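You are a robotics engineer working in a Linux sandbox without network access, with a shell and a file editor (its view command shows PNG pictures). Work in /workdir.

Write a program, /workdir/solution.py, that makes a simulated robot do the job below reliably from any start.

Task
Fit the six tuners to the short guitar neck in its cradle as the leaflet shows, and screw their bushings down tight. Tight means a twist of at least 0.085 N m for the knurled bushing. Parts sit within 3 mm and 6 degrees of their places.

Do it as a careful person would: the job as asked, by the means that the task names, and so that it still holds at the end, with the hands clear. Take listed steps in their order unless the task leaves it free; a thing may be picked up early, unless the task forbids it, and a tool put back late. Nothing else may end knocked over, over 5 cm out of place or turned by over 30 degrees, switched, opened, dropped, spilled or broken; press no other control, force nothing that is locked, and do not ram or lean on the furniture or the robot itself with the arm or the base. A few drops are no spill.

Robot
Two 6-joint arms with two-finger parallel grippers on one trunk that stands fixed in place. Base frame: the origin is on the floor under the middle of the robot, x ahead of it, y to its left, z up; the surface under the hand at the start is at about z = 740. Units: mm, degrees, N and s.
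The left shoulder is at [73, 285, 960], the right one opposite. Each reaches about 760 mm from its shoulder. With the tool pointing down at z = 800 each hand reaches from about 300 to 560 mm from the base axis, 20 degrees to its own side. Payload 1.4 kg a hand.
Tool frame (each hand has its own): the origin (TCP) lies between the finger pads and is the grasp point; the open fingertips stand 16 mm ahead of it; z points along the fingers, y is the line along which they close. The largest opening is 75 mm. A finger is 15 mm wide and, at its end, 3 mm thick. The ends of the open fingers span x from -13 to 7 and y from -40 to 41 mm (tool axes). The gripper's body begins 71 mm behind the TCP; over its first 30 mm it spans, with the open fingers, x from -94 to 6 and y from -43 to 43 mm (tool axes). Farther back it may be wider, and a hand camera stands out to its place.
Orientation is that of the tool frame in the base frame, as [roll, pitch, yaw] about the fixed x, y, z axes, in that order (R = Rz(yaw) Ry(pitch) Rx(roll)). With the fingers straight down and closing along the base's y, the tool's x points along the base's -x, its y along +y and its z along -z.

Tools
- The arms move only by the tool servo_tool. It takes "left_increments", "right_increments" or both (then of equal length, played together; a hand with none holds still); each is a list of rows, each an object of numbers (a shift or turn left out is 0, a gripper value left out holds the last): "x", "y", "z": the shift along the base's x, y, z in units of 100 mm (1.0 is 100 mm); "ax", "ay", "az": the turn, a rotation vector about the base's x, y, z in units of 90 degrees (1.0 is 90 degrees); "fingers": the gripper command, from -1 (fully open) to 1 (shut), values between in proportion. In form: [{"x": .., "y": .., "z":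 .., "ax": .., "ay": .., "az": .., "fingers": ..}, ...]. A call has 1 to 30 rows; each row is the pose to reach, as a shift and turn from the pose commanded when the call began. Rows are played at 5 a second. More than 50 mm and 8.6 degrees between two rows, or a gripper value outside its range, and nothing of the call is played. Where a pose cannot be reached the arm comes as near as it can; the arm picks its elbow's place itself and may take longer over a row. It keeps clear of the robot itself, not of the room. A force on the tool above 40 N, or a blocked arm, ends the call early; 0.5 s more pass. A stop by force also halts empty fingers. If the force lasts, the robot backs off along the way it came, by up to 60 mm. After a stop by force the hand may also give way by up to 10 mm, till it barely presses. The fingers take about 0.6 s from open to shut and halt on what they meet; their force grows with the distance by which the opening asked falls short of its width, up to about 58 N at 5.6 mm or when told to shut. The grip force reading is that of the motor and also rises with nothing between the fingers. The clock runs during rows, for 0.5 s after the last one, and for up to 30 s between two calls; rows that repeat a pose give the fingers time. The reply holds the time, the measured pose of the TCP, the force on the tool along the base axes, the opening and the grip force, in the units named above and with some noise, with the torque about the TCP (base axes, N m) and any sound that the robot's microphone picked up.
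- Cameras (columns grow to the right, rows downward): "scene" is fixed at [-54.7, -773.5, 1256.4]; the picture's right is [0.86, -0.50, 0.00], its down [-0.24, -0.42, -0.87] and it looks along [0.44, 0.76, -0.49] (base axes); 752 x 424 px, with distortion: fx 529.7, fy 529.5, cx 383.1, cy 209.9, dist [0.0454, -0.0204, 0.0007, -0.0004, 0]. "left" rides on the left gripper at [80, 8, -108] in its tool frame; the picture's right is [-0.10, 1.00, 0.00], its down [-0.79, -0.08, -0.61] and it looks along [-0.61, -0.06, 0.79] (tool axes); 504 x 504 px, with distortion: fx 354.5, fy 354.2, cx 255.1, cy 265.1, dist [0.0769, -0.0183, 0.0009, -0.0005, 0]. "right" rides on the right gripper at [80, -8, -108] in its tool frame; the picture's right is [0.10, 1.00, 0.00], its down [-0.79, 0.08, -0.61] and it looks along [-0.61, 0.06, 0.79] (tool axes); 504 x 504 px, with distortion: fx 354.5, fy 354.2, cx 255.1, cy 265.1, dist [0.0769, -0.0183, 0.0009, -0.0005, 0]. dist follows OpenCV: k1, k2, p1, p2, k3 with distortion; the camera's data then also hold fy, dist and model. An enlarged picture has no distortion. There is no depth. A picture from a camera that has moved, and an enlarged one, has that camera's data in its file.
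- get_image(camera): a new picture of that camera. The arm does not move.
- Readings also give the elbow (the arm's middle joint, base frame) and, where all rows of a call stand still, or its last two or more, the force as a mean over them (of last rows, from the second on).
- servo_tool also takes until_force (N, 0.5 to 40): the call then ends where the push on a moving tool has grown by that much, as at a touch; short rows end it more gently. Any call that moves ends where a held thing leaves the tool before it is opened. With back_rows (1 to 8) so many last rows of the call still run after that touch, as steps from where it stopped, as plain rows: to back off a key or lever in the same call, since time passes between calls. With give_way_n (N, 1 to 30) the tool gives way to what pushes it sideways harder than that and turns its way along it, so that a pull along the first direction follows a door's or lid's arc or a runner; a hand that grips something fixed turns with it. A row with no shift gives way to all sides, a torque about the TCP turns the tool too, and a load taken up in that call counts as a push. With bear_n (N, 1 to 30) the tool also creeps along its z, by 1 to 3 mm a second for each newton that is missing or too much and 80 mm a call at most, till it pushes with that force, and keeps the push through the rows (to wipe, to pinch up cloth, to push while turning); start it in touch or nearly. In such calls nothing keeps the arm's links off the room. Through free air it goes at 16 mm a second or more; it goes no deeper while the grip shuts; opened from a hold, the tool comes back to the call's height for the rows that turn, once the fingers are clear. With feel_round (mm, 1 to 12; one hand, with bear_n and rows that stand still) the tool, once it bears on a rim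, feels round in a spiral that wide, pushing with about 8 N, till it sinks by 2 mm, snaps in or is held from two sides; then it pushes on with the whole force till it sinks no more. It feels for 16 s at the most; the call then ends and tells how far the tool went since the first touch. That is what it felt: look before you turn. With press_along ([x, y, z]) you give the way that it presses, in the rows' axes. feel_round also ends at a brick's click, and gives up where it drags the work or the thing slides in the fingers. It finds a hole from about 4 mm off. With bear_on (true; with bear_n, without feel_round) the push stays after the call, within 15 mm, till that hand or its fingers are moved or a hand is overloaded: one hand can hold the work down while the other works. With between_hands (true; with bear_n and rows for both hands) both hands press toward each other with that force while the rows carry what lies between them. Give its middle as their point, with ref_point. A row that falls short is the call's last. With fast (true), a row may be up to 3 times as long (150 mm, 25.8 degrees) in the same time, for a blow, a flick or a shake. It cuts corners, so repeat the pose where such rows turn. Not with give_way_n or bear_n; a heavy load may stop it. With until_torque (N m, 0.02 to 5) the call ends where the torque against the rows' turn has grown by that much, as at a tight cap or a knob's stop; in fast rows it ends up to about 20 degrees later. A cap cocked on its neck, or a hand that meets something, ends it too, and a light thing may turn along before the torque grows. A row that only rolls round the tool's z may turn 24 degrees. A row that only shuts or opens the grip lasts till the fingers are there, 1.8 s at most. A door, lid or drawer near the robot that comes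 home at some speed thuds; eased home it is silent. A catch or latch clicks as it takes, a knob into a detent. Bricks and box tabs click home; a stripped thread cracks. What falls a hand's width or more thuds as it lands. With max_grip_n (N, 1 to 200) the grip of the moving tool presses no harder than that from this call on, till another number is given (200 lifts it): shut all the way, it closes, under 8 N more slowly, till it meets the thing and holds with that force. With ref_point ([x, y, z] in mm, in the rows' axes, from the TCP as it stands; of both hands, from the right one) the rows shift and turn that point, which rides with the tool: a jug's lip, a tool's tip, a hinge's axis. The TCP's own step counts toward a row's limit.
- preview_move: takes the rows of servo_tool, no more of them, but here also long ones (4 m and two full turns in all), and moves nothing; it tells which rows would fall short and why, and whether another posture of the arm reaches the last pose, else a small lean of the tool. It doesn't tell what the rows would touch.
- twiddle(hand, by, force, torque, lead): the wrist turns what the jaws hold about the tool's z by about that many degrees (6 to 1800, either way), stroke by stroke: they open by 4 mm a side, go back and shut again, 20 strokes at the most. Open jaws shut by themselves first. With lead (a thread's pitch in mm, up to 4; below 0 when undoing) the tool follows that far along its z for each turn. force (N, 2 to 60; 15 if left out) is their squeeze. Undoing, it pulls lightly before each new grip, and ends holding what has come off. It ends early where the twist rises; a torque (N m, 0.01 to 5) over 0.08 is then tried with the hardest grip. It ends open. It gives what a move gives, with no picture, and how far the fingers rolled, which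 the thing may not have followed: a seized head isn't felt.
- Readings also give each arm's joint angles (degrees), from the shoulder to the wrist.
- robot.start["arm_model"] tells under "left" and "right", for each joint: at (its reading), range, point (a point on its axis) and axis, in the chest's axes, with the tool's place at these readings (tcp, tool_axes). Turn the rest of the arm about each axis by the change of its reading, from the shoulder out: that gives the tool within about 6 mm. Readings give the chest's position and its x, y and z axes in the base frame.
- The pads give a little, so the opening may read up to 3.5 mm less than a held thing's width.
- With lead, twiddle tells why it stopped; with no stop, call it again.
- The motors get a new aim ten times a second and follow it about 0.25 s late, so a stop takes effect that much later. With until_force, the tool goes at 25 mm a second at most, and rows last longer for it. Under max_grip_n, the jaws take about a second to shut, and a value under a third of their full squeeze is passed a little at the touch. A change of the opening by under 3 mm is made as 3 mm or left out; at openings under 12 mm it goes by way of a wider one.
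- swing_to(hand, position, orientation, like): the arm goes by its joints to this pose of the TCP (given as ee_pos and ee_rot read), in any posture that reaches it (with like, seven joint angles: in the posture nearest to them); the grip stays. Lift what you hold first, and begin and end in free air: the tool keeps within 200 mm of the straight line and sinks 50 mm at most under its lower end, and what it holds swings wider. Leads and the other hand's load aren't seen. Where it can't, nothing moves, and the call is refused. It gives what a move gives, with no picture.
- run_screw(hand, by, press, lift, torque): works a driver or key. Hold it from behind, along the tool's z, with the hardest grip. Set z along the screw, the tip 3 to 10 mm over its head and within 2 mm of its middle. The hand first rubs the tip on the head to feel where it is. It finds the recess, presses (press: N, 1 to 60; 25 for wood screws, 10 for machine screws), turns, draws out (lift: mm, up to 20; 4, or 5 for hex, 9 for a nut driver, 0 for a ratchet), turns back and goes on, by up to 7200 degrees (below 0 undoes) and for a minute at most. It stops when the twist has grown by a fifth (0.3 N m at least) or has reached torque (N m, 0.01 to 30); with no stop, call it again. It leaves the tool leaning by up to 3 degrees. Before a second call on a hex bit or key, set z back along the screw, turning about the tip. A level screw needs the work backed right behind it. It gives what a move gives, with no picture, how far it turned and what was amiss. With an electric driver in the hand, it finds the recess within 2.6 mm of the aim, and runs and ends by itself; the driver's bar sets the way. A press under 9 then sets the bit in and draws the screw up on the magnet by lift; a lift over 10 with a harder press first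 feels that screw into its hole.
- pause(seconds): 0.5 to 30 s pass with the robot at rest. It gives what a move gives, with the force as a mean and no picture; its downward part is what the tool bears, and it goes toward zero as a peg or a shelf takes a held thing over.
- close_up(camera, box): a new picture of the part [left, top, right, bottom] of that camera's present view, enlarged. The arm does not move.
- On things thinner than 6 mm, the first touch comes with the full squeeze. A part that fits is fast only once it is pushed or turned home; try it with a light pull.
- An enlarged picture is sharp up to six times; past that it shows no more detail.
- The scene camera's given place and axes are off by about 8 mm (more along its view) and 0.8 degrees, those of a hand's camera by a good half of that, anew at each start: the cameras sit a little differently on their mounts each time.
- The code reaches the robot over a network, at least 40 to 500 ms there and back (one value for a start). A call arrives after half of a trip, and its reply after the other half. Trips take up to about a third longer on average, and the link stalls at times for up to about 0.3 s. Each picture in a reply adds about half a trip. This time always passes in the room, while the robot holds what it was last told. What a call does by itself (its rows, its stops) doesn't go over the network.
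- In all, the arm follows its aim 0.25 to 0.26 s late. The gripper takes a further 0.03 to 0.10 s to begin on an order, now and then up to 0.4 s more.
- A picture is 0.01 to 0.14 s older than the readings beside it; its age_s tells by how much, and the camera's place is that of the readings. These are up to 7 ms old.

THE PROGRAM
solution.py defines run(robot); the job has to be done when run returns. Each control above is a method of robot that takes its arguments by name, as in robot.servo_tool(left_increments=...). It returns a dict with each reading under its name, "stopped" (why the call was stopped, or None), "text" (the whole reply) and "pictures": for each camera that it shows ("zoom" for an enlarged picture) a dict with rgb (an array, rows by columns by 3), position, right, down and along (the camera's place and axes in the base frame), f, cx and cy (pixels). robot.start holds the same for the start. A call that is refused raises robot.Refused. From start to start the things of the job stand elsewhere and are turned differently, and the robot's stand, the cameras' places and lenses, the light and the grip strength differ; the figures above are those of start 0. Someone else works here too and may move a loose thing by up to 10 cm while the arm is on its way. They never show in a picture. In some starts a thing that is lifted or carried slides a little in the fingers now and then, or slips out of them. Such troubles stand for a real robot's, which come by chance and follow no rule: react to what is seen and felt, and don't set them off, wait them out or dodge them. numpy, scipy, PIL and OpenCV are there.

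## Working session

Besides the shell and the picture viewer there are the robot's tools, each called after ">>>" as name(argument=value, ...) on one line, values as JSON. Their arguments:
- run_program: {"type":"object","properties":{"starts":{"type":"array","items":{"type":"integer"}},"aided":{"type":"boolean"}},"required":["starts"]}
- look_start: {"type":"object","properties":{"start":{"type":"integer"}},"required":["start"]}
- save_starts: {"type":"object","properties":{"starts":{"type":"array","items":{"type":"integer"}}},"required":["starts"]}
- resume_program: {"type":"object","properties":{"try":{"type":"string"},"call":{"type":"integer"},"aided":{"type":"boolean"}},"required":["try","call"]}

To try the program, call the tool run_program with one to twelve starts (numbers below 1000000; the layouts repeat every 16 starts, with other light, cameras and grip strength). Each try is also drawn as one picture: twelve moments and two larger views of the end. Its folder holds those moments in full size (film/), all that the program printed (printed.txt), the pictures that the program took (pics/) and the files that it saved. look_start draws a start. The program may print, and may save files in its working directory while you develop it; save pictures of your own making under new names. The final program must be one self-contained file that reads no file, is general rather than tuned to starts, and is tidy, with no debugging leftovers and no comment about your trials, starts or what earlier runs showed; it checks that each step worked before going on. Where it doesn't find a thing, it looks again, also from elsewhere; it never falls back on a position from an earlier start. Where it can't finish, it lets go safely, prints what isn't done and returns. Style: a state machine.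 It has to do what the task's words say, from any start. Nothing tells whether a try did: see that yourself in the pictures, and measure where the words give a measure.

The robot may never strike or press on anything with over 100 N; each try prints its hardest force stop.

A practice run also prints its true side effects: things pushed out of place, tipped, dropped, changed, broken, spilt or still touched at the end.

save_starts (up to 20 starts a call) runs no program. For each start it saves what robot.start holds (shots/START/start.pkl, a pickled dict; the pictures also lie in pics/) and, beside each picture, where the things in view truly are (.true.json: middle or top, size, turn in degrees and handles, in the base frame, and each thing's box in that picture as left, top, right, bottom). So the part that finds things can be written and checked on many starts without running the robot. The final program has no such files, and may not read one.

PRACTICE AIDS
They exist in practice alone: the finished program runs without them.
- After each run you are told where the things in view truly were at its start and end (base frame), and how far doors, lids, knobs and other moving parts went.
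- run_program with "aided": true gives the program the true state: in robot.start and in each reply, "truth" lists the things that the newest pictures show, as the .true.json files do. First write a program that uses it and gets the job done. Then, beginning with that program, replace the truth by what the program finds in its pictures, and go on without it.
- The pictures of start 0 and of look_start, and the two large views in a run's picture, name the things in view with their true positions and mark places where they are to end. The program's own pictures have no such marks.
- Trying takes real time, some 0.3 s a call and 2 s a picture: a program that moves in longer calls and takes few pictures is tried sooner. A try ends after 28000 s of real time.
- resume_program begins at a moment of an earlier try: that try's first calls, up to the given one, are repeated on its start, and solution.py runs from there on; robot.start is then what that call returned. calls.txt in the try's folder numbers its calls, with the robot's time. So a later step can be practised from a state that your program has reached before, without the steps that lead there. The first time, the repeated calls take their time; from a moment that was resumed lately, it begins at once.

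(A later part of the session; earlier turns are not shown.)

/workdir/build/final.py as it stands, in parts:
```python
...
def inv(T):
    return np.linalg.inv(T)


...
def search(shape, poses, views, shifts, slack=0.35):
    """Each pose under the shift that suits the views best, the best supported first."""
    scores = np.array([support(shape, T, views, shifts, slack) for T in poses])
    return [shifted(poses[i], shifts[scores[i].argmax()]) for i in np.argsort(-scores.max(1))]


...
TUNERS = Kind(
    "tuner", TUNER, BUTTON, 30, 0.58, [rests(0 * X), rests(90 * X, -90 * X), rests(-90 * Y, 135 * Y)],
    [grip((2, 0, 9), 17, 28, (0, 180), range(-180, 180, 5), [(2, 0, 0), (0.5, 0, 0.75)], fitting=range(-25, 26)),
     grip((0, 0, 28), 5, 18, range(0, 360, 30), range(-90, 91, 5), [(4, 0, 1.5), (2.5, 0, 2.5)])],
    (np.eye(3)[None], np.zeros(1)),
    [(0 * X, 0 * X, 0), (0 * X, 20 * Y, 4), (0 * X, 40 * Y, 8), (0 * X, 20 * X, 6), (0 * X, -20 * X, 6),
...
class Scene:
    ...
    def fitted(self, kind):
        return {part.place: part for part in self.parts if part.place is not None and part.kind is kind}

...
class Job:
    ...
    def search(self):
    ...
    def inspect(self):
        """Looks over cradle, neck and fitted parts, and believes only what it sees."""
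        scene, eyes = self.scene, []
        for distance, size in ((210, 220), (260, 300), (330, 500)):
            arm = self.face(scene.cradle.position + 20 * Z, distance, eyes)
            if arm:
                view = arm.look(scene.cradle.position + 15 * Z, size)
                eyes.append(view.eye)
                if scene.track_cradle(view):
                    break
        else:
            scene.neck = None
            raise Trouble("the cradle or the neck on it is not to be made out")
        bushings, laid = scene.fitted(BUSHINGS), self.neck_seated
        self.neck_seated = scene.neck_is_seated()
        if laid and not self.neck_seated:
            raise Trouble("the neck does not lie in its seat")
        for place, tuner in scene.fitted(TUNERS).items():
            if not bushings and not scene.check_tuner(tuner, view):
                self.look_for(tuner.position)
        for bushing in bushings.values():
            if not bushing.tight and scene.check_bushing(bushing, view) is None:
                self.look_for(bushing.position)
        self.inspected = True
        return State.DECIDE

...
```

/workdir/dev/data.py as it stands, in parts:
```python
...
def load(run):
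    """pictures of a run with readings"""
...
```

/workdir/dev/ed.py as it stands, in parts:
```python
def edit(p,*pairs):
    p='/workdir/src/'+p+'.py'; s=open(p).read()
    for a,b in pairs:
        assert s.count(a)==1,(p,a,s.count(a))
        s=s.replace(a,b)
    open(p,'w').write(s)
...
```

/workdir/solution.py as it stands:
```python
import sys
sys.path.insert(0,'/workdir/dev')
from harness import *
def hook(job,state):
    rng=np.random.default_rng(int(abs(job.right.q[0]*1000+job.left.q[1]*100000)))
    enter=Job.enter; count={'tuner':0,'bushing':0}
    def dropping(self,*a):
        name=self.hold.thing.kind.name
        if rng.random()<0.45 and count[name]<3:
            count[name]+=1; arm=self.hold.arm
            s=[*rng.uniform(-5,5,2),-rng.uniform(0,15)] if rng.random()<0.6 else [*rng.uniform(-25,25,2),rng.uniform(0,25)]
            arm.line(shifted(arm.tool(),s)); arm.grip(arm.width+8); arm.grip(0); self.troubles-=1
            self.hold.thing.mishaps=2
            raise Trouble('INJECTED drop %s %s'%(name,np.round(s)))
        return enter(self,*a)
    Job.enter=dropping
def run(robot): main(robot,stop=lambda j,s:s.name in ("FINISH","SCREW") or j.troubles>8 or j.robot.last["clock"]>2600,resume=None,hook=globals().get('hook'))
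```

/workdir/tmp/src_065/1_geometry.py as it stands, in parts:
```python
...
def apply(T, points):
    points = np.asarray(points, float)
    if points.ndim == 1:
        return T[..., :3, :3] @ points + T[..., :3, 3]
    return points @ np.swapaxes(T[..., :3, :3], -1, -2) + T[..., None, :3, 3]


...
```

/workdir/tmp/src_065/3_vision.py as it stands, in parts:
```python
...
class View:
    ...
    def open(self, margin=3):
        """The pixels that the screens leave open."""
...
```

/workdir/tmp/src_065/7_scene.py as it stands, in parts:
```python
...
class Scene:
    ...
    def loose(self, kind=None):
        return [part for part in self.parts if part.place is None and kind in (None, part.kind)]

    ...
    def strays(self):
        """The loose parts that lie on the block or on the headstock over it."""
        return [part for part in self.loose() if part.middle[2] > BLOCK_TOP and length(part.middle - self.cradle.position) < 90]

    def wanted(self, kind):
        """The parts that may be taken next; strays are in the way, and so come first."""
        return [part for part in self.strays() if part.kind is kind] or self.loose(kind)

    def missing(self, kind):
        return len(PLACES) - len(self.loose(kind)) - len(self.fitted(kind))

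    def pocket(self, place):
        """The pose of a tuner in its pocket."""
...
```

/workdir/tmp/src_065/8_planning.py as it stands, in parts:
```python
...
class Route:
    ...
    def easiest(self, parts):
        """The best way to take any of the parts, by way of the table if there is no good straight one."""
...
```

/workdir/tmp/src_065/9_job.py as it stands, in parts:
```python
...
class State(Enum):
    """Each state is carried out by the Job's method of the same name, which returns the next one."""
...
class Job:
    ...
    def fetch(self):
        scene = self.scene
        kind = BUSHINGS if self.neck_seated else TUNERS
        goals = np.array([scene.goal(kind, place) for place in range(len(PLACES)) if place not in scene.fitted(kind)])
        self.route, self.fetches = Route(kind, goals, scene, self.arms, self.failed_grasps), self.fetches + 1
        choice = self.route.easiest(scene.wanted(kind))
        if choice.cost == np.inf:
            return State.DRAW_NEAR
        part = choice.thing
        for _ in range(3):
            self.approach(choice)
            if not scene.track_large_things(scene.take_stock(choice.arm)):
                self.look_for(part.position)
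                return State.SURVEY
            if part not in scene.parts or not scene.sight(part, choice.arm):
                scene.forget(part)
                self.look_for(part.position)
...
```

```bash
cd /workdir/dev; python3 show.py 065_start236 481,483,484,495 raw; grep -n "examine.*->.*tuner\|PRINT" ../runs/065_start236/log.txt | cut -c1-170 | head -50
```

```text
5:  examine [ 513. -239.  747.] v36 B0.63 T0.77 -> tuner [ 542.5 -228.8  738.5] t0.2 b-159 | tune[529, -237, 760] y111 t0
6:  examine [ 331. -204.  747.] v37 B0.54 T0.93 -> tuner [ 317.7 -169.8  745.6] t0.3 b-66 | tune[323, -185, 769] y-156 t0
7:  examine [ 378. -177.  756.] v38 B0.61 T0.91 -> tuner [ 377.6 -143.1  747.5] t0.2 b-90 | tune[377, -160, 769] y-180 t0
14:  examine [502. -73. 747.] v44 B0.56 T0.83 -> tuner [521.1 -99.9 737.7] t0.7 b126 | tune[513, -88, 760] y36 t0
18:  examine [ 260. -245.  747.] v47 B0.57 T0.88 -> tuner [ 254.8 -278.2  738.8] t0.5 b80 | tune[258, -263, 760] y-10 t0
29:  examine [195.  85. 747.] v55 B0.56 T0.86 -> tuner [192.3  51.2 739. ] t0.4 b86 | tune[191, 66, 760] y-4 t0
76:PRINT Trouble in SEAT_TUNER: INJECTED drop tuner [  4.  -1. -10.]
85:  examine [375.  60. 747.] v82 B0.43 T0.89 -> tuner [345.8  40.1 767.5] t13.5 b41 | tune[353, 56, 789] y-48 t15
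90:  examine [164. 109. 747.] v86 B0.66 T0.59 -> tuner [140.5 107.2 747.1] t12.5 b3 | tune[191, 66, 760] y-4 t0
122:PRINT Trouble in SEAT_TUNER: INJECTED drop tuner [-1. -3. -5.]
165:PRINT Trouble in SEAT_TUNER: INJECTED drop tuner [-19.  10.   3.]
180:  examine [224.   7. 747.] v120 B0.51 T0.60 -> tuner [244.2  31.  744.4] t89.0 b-147 | tune[241, 6, 749] y32 t90
184:  examine [176.  84. 747.] v122 B0.57 T0.83 -> tuner [178.   52.9 739.3] t0.2 b93 | tune[176, 67, 760] y2 t0
687:PRINT Trouble in SEAT_TUNER: the cradle or the neck is not where it was
701:PRINT Trouble in SEAT_TUNER: the cradle or the neck is not where it was
715:PRINT Trouble in SEAT_TUNER: the cradle or the neck is not where it was
728:  examine [535. -71. 747.] v497 B0.55 T0.85 -> tuner [ 536.2 -105.1  739.2] t0.3 b91 | tune[537, -90, 760] y1 t0
914:  examine [275.  -4. 747.] v639 B0.63 T0.74 -> tuner [289.8  -2.8 776.4] t89.5 b178 | tune[275, 15, 771] y4 t90
927:PRINT Trouble in CARRY: the tuner is not to be made out in the fingers
930:PRINT Trouble in CARRY: the tuner is not to be made out in the fingers
933:PRINT Trouble in CARRY: the tuner is not to be made out in the fingers
946:  examine [ 415. -257.  747.] v651 B0.56 T0.86 -> tuner [ 395.3 -282.6  738.2] t0.6 b51 | tune[405, -272, 760] y-39 t0
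993:PRINT Trouble in DRAW_NEAR: there is no way to take a tuner
1012:  examine [217.   4. 747.] v673 B0.43 T0.73 -> tuner [243.   30.8 745.8] t89.7 b-146 | tune[241, 6, 749] y32 t90
1020:PRINT Trouble in DRAW_NEAR: there is no way to take a tuner
```

View /workdir/tmp/a.png

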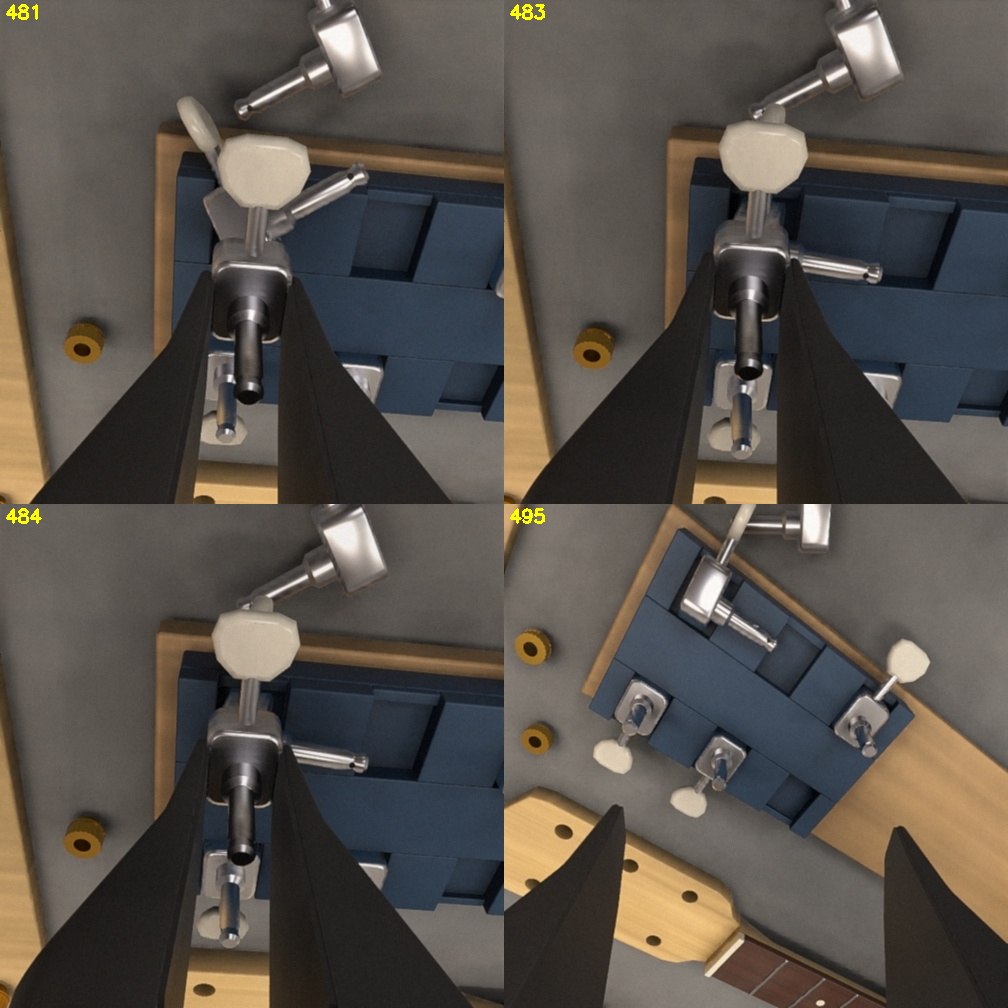

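```bash
cd /workdir; sed -n '118,200p' runs/065_start236/log.txt | cut -c1-170; cat src/6_finding.py | sed -n '60,178p'
```

```text
== CARRY [205 t=316 real=445 pics=99]
  hold v99 T0.84 w16.8 offset [-1.8  0.1 22.6] change [ 0.8 -0.3  1.4 -0.5  0.8 -0.1] at [ 255.5 -276.4  801. ] t0.7 b80 | tune[258, -262, 823] y-10 t1
  destination [293.6   3.7 768.6] t0.0 b-180 q [49. 39. 95. 44. -0. 47.]
== SEAT_TUNER [208 t=321 real=452 pics=100]
PRINT Trouble in SEAT_TUNER: INJECTED drop tuner [-1. -3. -5.]
== RECOVER [211 t=324 real=455 pics=100]
== INSPECT [213 t=328 real=458 pics=100]
    local v100 C0.56 [ 0.3 -0.7 -0.1 -0.1  0.3 -0. ]
  track TUNER True v100 C0.56 T0.83 [341.    3.  763.8] t0.5 b0 moved [-0.9 -0.1 -0.7  0.6  0.  -0. ]
  check_tuner True [-0.9 -0.1 -0.7  0.6  0.  -0. ] | tune[356, 3, 785] y-90 t0
    local v100 C0.56 T0.83 [ 0.3 -0.7 -0.1 -0.1  0.3 -0. ]
  track TUNER True v100 C0.56 T0.93 [293.7  86.6 764.9] t0.3 b180 moved [ 0.  -0.4  0.4  0.3 -0.  -0.3]
  check_tuner True [ 0.  -0.4  0.4  0.3 -0.  -0.3] | tune[278, 87, 785] y90 t0
== FETCH [215 t=330 real=462 pics=101]
  examine [ 485. -186.  747.] v102 B0.40 T0.24 -> nothing
  stock v101 right parts 12 dropped []
  sight True v103 T0.88 [ 521.4 -100.2  736.4] t0.4 b126 moved [ 0.9 -1.7  3.2] | tune[513, -88, 760] y36 t0
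  take cost 0.0 right w 17 [520.3 -98.6 757.6] t179.6 b-54 q [ 29.  61.  62.  55.  -1. -99.]
  track TUNER True v104 T0.82 [ 521.7 -100.3  736.5] t0.2 b126 moved [ 0.3 -0.1  0.1 -0.  -0.2  0. ]
  track TUNER True v105 T0.73 [521.9 -99.5 736.6] t0.2 b126 moved [ 0.1  0.8  0.1 -0.2  0.   0. ]
  took w16.8 [228 t=349 real=486 pics=106]
== CARRY [228 t=349 real=486 pics=106]
  hold v106 T0.68 w16.8 offset [ 2.1 -0.  20.3] change [ 0.5 -0.8 -0.1  0.6  0.4  0.3] at [521.3 -99.2 800.4] t0.3 b126 | tune[513, -88, 822] y36 t1
  destination [341.5  45.8 768.6] t0.0 b0 q [48. 53. 70. 54. -0. 46.]
== SEAT_TUNER [230 t=353 real=493 pics=107]
  hold v107 T0.75 w16.8 offset [ 2.  -0.3 20.3] change [-0.1 -0.3 -0.   0.4  0.  -0.3] at [340.5  46.8 802.6] t0.6 b1 | tune[355, 47, 825] y-90 t0
    local v107 T0.75 C0.59 [ 0.3 -0.2 -1.3 -0.1  0.2  0. ]
  hold v108 T0.72 w16.8 offset [ 2.  -0.1 20.3] change [-0.1 -0.1  0.   0.1  0.  -0. ] at [339.7  44.2 782.1] t0.4 b-0 | tune[354, 43, 804] y-90 t0
    local v108 T0.72 C0.38 [ 0.8  0.4 -0.4 -0.   0.1  0.1]
  hold v109 T0.73 w16.8 offset [ 2.  -0.2 20.3] change [-0.1 -0.2  0.   0.4  0.  -0.1] at [344.3  48.5 777.2] t0.4 b0 | tune[359, 48, 799] y-90 t1
    local v109 T0.73 C0.40 [-0.   0.2 -0.6 -0.1  0.2  0.2]
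  sink 4.5 True lag [ 0.9 -0.   0.5] F [-4.55 -4.58  1.04] before 0.9
    local v110 C0.50 [ 0.3 -0.6 -0.3 -0.   0.1 -0. ]
  track TUNER True v110 C0.50 T0.78 [341.7  44.9 764.2] t0.3 b0 moved [-0.1 -0.4 -0.1  0.1  0.2 -0. ]
  check_tuner True [-0.1 -0.4 -0.1  0.1  0.2 -0. ] | tune[356, 45, 785] y-90 t0
== FETCH [242 t=364 real=508 pics=111]
  examine [ 473. -197.  747.] v112 B0.42 T0.27 -> nothing
  stock v111 right parts 12 dropped []
  sight True v113 T0.78 [ 541.2 -230.   735.8] t0.9 b-159 moved [-1.  -0.4  2. ] | tune[529, -237, 760] y111 t0
  take cost 0.4 right w 17 [ 538.6 -231.2  757. ] t175.7 b-159 q [  9.  64.  55.  54.  -1. -14.]
  track TUNER True v114 T0.85 [ 541.6 -230.3  735.7] t0.5 b-159 moved [ 0.4 -0.2 -0.1 -0.  -0.3 -0.1]
  track TUNER True v115 T0.85 [ 542.1 -231.6  735.9] t0.4 b-159 moved [ 0.5 -1.4  0.2  0.1 -0.2 -0.2]
  took w16.8 [256 t=383 real=531 pics=116]
== CARRY [256 t=383 real=531 pics=116]
  hold v116 T0.76 w16.8 offset [-2.  -0.  17.9] change [-0.6 -0.1 -0.5  0.   0.7 -0.1] at [ 542.1 -233.   804.2] t1.0 b-159 | tune[528, -237, 828] y111 t0
  destination [293.5  45.7 768.6] t0.0 b-180 q [55. 42. 89. 43.  4. 53.]
== SEAT_TUNER [258 t=387 real=537 pics=117]
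PRINT Trouble in SEAT_TUNER: INJECTED drop tuner [-19.  10.   3.]
== RECOVER [261 t=391 real=539 pics=117]
== INSPECT [263 t=394 real=541 pics=117]
    local v117 C0.46 [-1.4  0.4 -0.1 -0.2  0.2  0.2]
  track TUNER True v117 C0.46 T0.84 [339.5   4.1 763.8] t0.7 b0 moved [-0.8 -0.1 -0.8  0.7  0.2 -0.1]
  check_tuner True [-0.8 -0.1 -0.8  0.7  0.2 -0.1] | tune[356, 3, 785] y-90 t0
    local v117 C0.46 T0.84 [-1.4  0.4 -0.1 -0.2  0.2  0.2]
  track TUNER True v117 C0.46 T0.85 [339.9  46.1 764.3] t0.7 b1 moved [-0.1 -0.2 -0.1  0.4  0.4  0.2]
  check_tuner True [-0.1 -0.2 -0.1  0.4  0.4  0.2] | tune[356, 45, 785] y-90 t0
    local v117 C0.46 T0.85 [-1.4  0.4 -0.1 -0.2  0.2  0.2]
  track TUNER True v117 C0.46 T0.92 [291.7  87.5 764.9] t0.5 b-180 moved [-0.1 -0.4  0.4  0.3  0.3 -0.2]
  check_tuner True [-0.1 -0.4  0.4  0.3  0.3 -0.2] | tune[278, 87, 785] y90 t0
== SEARCH [265 t=397 real=546 pics=118]
  track TUNER False v118 B0.93 T0.04 [191.6  50.9 739.1] t0.4 b85 moved [0. 0. 0. 0. 0. 0.]
  examine [246.  23. 747.] v119 B0.61 T0.50 -> nothing
  examine [224.   7. 747.] v120 B0.51 T0.60 -> tuner [244.2  31.  744.4] t89.0 b-147 | tune[241, 6, 749] y32 t90
  stock v118 right parts 11 dropped [array([193.,  66., 759.])]
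== SEARCH [269 t=400 real=558 pics=121]
  track TUNER False v121 B0.94 T0.31 [140.5 107.2 747.1] t12.5 b3 moved [0. 0. 0. 0. 0. 0.]
  examine [176.  84. 747.] v122 B0.57 T0.83 -> tuner [178.   52.9 739.3] t0.2 b93 | tune[176, 67, 760] y2 t0
  stock v121 right parts 11 dropped [array([151., 107., 770.])]
== SEARCH [272 t=410 real=567 pics=123]
  examine [256. -94. 756.] v124 B0.22 T0.12 -> nothing
  stock v123 right parts 11 dropped []
== SEARCH [275 t=415 real=573 pics=125]
  stock v125 right parts 11 dropped []
== SEARCH [277 t=420 real=577 pics=126]
  examine [303. -97. 756.] v127 B0.16 T0.11 -> nothing
  stock v126 right parts 11 dropped []
== SEARCH [280 t=423 real=584 pics=128]
  examine [157. 176. 747.] v129 B0.38 T0.37 -> nothing
  stock v128 right parts 11 dropped []
== SEARCH [283 t=428 real=592 pics=130]
  stock v130 left parts 11 dropped []
== SEARCH [286 t=436 real=599 pics=131]
  stock v131 left parts 11 dropped []


CRADLE_PATCHES = [(blue, -1, (-56, -76), (56, 76)), (blue, 2, (-41, -62), (41, 62))]


def find_cradle(view, spread):
    """Finds the cradle by its block; it reaches from there toward the robot's left."""
    rough = raised(match([view], BLOCK_TOP - 4, CRADLE_PATCHES, range(-90, 90, 3)), 4)
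    nearer_or_farther = shifted(rough, np.outer((0, -0.07, 0.07), view.eye - rough[:3, 3]))
    starts = [search(CRADLE, spin(T, range(-6, 7, 2)), [view], grid(12, 1.5), 1.5)[0] for T in nearer_or_farther]
    fits = [fit(CRADLE, T, [view], spread, (6, 4, 3, 2, 1.5, 1, 1, 0.5, 0.5)) for T in starts]
    return max(fits, key=lambda found: found.support)


NECK_PATCHES = [(rosewood, -0.5, (-45, 0), (45, 530)), (rosewood, 1, (-22, 84), (22, 512)),
                (wooden, -1, (-50, -92), (50, 60)), (wooden, 1, (-36, -76), (36, 70))]
BOARD_PATCHES = [(wooden, -1, (-145, -80), (145, 80)), (wooden, 1, (-125, -60), (125, 60))]
LEAFLET_PATCHES = [(pale, -1, (-30, -240), (20, 240)), (pale, 1, (0, -210), (30, 210))]
LEVEL = (10, 10, 0.2, 0.05, 0.05, 3)


def find_large(shape, patches, z, views):
    """Finds the neck, the board or the leaflet."""
    rough = search(shape, spin(match(views, z, patches), np.arange(-2, 2.1, 0.5)), views, grid(10, 2), 2.5)[0]
    return fit(shape, rough, views, LEVEL, (6, 4, 4, 3, 3, 2))


def spots(view, least):
    """Pixels at which something small differs from all that lies round it, the palest first."""
    scale = max(view.scale(view.at_height(view.centre, TABLE)), 0.7)
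    image = cv2.resize(view.image, None, fx=1 / scale, fy=1 / scale, interpolation=cv2.INTER_AREA)
    free = cv2.resize(np.float32(view.open(1.5)), image.shape[1::-1])
    rows, columns = free.shape
    padded = np.pad(image, ((21, 21), (21, 21), (0, 0)), constant_values=99)
    ring = [padded[i:i + rows, j:j + columns] for i, j in np.int32(lathe((20, 0), sides=32)[:, :2] + 21.5)]
    novelty = np.partition([length(image - other) for other in ring], 1, axis=0)[1]
    strength = cv2.GaussianBlur(np.minimum(novelty, 3) * free, (0, 0), 4)
    peaks = np.argwhere((strength > least) & (strength == cv2.dilate(strength, np.ones((13, 13)))))
    peaks = sorted(peaks, key=lambda peak: -(strength * image[..., 2])[tuple(peak)])
    return [(peak[::-1] + 0.5) * scale - 0.5 for peak in peaks]


SURE = 0.84
TILTS = np.array([about(about(Z, yaw) @ X, lean) for lean in (11, 22) for yaw in range(0, 360, 30)])


def anchored(kind, points, rotations):
    return pose(points, rotations) @ pose(-kind.anchor)


def resting(kind, rotations, level):
    """Heights of the anchor, where the part lies on a level with the given rotations."""
    return level + ((kind.anchor - kind.shape.corners) @ rotations[:, 2].T).max(0)


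def best_fit(shape, poses, view, reach, spread=(4, 4, 4, 5, 5, 5), tries=3):
    """The best fit that starts from one of the poses, shifted across the view."""
    starts = search(shape, poses, [view], grid(reach, 1, view.camera[:3, :2].T), 0.9)[:tries]
    return max([fit(shape, T, [view], spread, (2, 1.5, 1, 0.7, 0.5)) for T in starts], key=lambda found: found.support)


def crispness(T, view):
    """How crisp a ring the view shows where a bushing at pose T has the mouth of its bore; not a number if that is hidden."""
    index, pixels, normal, _ = view.edges(BORE, T)
    if len(index) < 8:
        return np.nan
    scale = view.scale(T[:3, 3])
    ring, across = pixels[:, None] + scale * grid(0.5, 0.1, np.eye(2)), max(0.2 * scale, 1) * normal[:, None]
    return np.log(length(view.sample(ring + across) - view.sample(ring - across)) + 0.1).mean(0).max()


def upended(shape, T, view, expected=0 * Z):
    """Whether a bushing that seems to have pose T is the other way up.

    From above, its outline doesn't tell; from straight above nothing does, and then the axis expected of it holds."""
    doubt = 0.35 if T[:3, 2] @ expected > -0.7 else -0.35
    from_above = abs(unit(view.eye - T[:3, 3]) @ T[:3, 2]) > 0.6
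    return shape is BUSHING and from_above and crispness(T @ END_OVER_END, view) > crispness(T, view) + doubt


def identify(kind, view, pixel, level, expected=0 * Z):
    """The pose in which a part of this kind, lying on a level, best explains the spot at a pixel."""

    def lying(rotations, level=level):
        points = np.array([view.at_height(pixel, z) for z in resting(kind, rotations, level)])
        found = best_fit(kind.shape, anchored(kind, points, rotations), view, 7)
        return found._replace(support=found.support * (1 - view.buries(apply(found.pose, kind.shape.point)).mean()))

    fits = []
    for rotations in kind.rests:
        fits.append(lying(rotations))
        if len(fits) == 1 and 0.3 < fits[0].support < SURE:
            fits += [lying(TILTS @ fits[0].pose[:3, :3], z) for z in {level, max(level - BOARD_THICKNESS, TABLE)}]
        found = max(fits, key=lambda found: found.support)
        if found.support > kind.proof + 0.1:
            break
    if upended(kind.shape, found.pose, view, expected):
        return found._replace(pose=lying((found.pose @ END_OVER_END)[None, :3, :3]).pose)
    return found


def sight_cradle(arm, cradle, first):
    """What a new picture of the block tells for calibration."""
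    if first:
        view = arm.look()
        found = find_cradle(view, (15, 15, 15, 6, 6, 6))
    else:
        view = arm.look(cradle.position, 190)
        rough = search(CRADLE, [cradle.pose], [view], grid(21, 1.5), 1.5)[0]
        found = fit(CRADLE, rough, [view], (10, 10, 10, 4, 4, 4), (4, 3, 2, 1, 1, 0.5, 0.5))
    return [sighting(view, found, True)] if found.support > 0.4 else []


def sight_fingers(arm):
    view = arm.look(arm.tool()[:3, 3], max(arm.width + 40, 70))
    view.screens, shape = [], gripper(arm.width)
    rough = search(shape, [view.tool], [view], grid(9, 0.75, view.camera[:3, :2].T), 0.75)[0]
    found = fit(shape, rough, [view], (6, 6, 6, 1, 1, 1), (3, 2, 1, 1, 0.5, 0.5))
    return [sighting(view, found, False)] if found.support > 0.3 else []
```

```bash
cd /workdir/dev; cat ed.py; cat build.py; python3 - <<'E'
from ed import *
edit('7_scene',
('''    def wanted(self, kind):
        """The parts that may be taken next; strays are in the way, and so come first."""
        return [part for part in self.strays() if part.kind is kind] or self.loose(kind)
''','''    def wanted(self, kind):
        """The parts that may be taken next; strays are in the way, and so come first."""
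        return [part for part in self.strays() if part.kind is kind] or self.loose(kind)

    def urgent(self, kind):
        """Those of the wanted parts that lie so near the block that the tuners' buttons would box them in."""
        return [part for part in self.wanted(kind) if (np.abs(apply(inv(self.cradle.pose), part.middle)[:2]) < 90).all()]
'''))
edit('9_job',
('''        choice = self.route.easiest(scene.wanted(kind))
        if choice.cost == np.inf:
            return State.DRAW_NEAR
''','''        for parts in filter(None, (scene.urgent(kind), scene.wanted(kind))):
            choice = self.route.easiest(parts)
            if choice.cost < np.inf:
                break
        else:
            return State.DRAW_NEAR
'''))
E
cd ..; python3 dev/build.py; python3 - <<'E'
import json,glob,numpy as np
# which nominal parts lie near the block?
for f in sorted(glob.glob('/workdir/shots/*/pics/000_scene.true.json'),key=lambda s:int(s.split('/')[3])):
    t=json.load(open(f)); 
    if f.split('/')[3]=='0': print(str(t)[:900])
E
```

```text
def edit(p,*pairs):
    p='/workdir/src/'+p+'.py'; s=open(p).read()
    for a,b in pairs:
        assert s.count(a)==1,(p,a,s.count(a))
        s=s.replace(a,b)
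    open(p,'w').write(s)
def span(p,a,b,new):
    p='/workdir/src/'+p+'.py'; s=open(p).read(); assert s.count(a)==1,(a,s.count(a)); i=s.index(a); j=s.index(b,i) if b else len(s); open(p,'w').write(s[:i]+new+s[j:])
import glob
def build():
    text=''.join(open(f).read().rstrip('\n')+'\n\n\n' for f in sorted(glob.glob('/workdir/src/*.py'))).rstrip('\n')+'\n'
    open('/workdir/build/final.py','w').write(text); return text
if __name__=='__main__': print(len(build().split('\n')),'lines')
2329 lines
{'time_s': 0.0, 'things': [{'name': 'short guitar neck', 'centre': [472.0, 124.0, 753.0], 'size': [596.0, 75.0, 26.0], 'yaw': -88.0, 'tilt': 0, 'foot_top_z': [740.0, 766.0], 'box': [315, 130, 487, 249]}, {'name': 'sealed tuner', 'centre': [332.0, -445.0, 760.0], 'size': [19.0, 48.0, 40.0], 'yaw': -9.0, 'tilt': 0, 'foot_top_z': [740.0, 780.0], 'box': [503, 365, 536, 400]}, {'name': 'sealed tuner', 'centre': [625.0, -275.0, 760.0], 'size': [19.0, 48.0, 40.0], 'yaw': -54.0, 'tilt': 0, 'foot_top_z': [740.0, 780.0], 'box': [571, 236, 586, 261]}, {'name': 'sealed tuner', 'centre': [337.0, -310.0, 769.0], 'size': [19.0, 48.0, 40.0], 'yaw': 180.0, 'tilt': 0, 'foot_top_z': [749.0, 789.0], 'box': [443, 287, 470, 323]}, {'name': 'sealed tuner', 'centre': [397.0, -320.0, 769.0], 'size': [19.0, 48.0, 40.0], 'yaw': -163.0, 'tilt': 0, 'foot_top_z': [749.0, 789.0], 'box': [478, 278, 511, 312]}, {'name':
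```

```bash
cd /workdir; cat > dev/lint.py <<'E'
import ast,re,builtins,sys
src=open('/workdir/build/final.py').read(); t=ast.parse(src)
print('lines',src.count('\n'),'long',[i+1 for i,l in enumerate(src.split('\n')) if len(l)>128])
names=[n.id for n in ast.walk(t) if isinstance(n,ast.Name) and isinstance(n.ctx,ast.Load)]
attrs=[n.attr for n in ast.walk(t) if isinstance(n,ast.Attribute) and isinstance(n.ctx,ast.Load)]
stores={n.id for n in ast.walk(t) if isinstance(n,ast.Name) and not isinstance(n.ctx,ast.Load)}
defs={n.name for n in ast.walk(t) if isinstance(n,(ast.FunctionDef,ast.ClassDef))}
args={n.arg for n in ast.walk(t) if isinstance(n,ast.arg)}|{n.name for n in ast.walk(t) if isinstance(n,ast.ExceptHandler)}
imps={(a.asname or a.name).split('.')[0] for n in ast.walk(t) if isinstance(n,(ast.Import,ast.ImportFrom)) for a in n.names}
print('undefined',{n for n in names if n not in stores|defs|args|imps|set(dir(builtins))})
strings={n.value for n in ast.walk(t) if isinstance(n,ast.Constant) and isinstance(n.value,str)}
print('unused',{n for n in stores|defs|imps if n not in names and n not in attrs and n not in strings and not n.startswith('_')})
sattrs={n.attr for n in ast.walk(t) if isinstance(n,ast.Attribute) and not isinstance(n.ctx,ast.Load)}
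print('unused attrs',sattrs-set(attrs))
for f in ast.walk(t):
    if isinstance(f,ast.FunctionDef):
        loads={n.id for n in ast.walk(f) if isinstance(n,ast.Name) and isinstance(n.ctx,ast.Load)}
        un={n.id for n in ast.walk(f) if isinstance(n,ast.Name) and isinstance(n.ctx,ast.Store)}|{a.arg for a in f.args.args}
        un-=loads|{'_','self'}
        if un: print('unused local',f.name,un)
print([l for l in src.split('\n') if re.search(r'open\(.*["\']|truth|pickle|TODO|debug|trial|earlier run',l)])
E
python3 dev/lint.py; cp build/final.py solution.py; python3 -c "import solution"; mkdir -p tmp/src_066; cp src/* tmp/src_066/; cp solution.py tmp/solution_066.py; df -h /workdir | tail -1; sed -n 1,30p solution.py
```

```text
lines 2328 long []
undefined set()
unused set()
unused attrs set()
unused local inspect {'place'}
[]
/dev/vda        252G   37G   45G  45% /
"""Fits six tuners to a short guitar neck in its cradle and screws their bushings tight.

Lengths are in mm, angles in degrees, poses are 4 x 4 matrices in the base frame. The arms are
calibrated against the cradle's blue block, things are located by fitting the edges of their
shapes to the hand cameras' pictures, and a state machine (Job) works through the leaflet.
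"""
from collections import namedtuple
from copy import copy
from enum import Enum
from functools import lru_cache
from itertools import product

import cv2
import numpy as np
from scipy.spatial import ConvexHull
from scipy.spatial.transform import Rotation

X, Y, Z = np.eye(3)
DOWN = np.diag([-1.0, 1.0, -1.0])
TABLE = 740.0


class Trouble(Exception):
    """A step did not work out; the job looks again and goes on from what it finds."""


# ---------------------------------------------------------------- poses

def turn(vector):
    """Rotation matrices for rotation vectors."""
```

```bash
cd /workdir/dev; python3 - <<'E'
from ed import *
edit('9_job',("for place, tuner in scene.fitted(TUNERS).items():","for tuner in scene.fitted(TUNERS).values():"))
E
cd ..; python3 dev/build.py; python3 dev/lint.py; cp build/final.py solution.py; cp src/* tmp/src_066/; cp solution.py tmp/solution_066.py; md5sum solution.py
```

```text
2329 lines
lines 2328 long []
undefined set()
unused set()
unused attrs set()
[]
1dd2bcb87dd1460e6f87fb4428bf171f  solution.py
```

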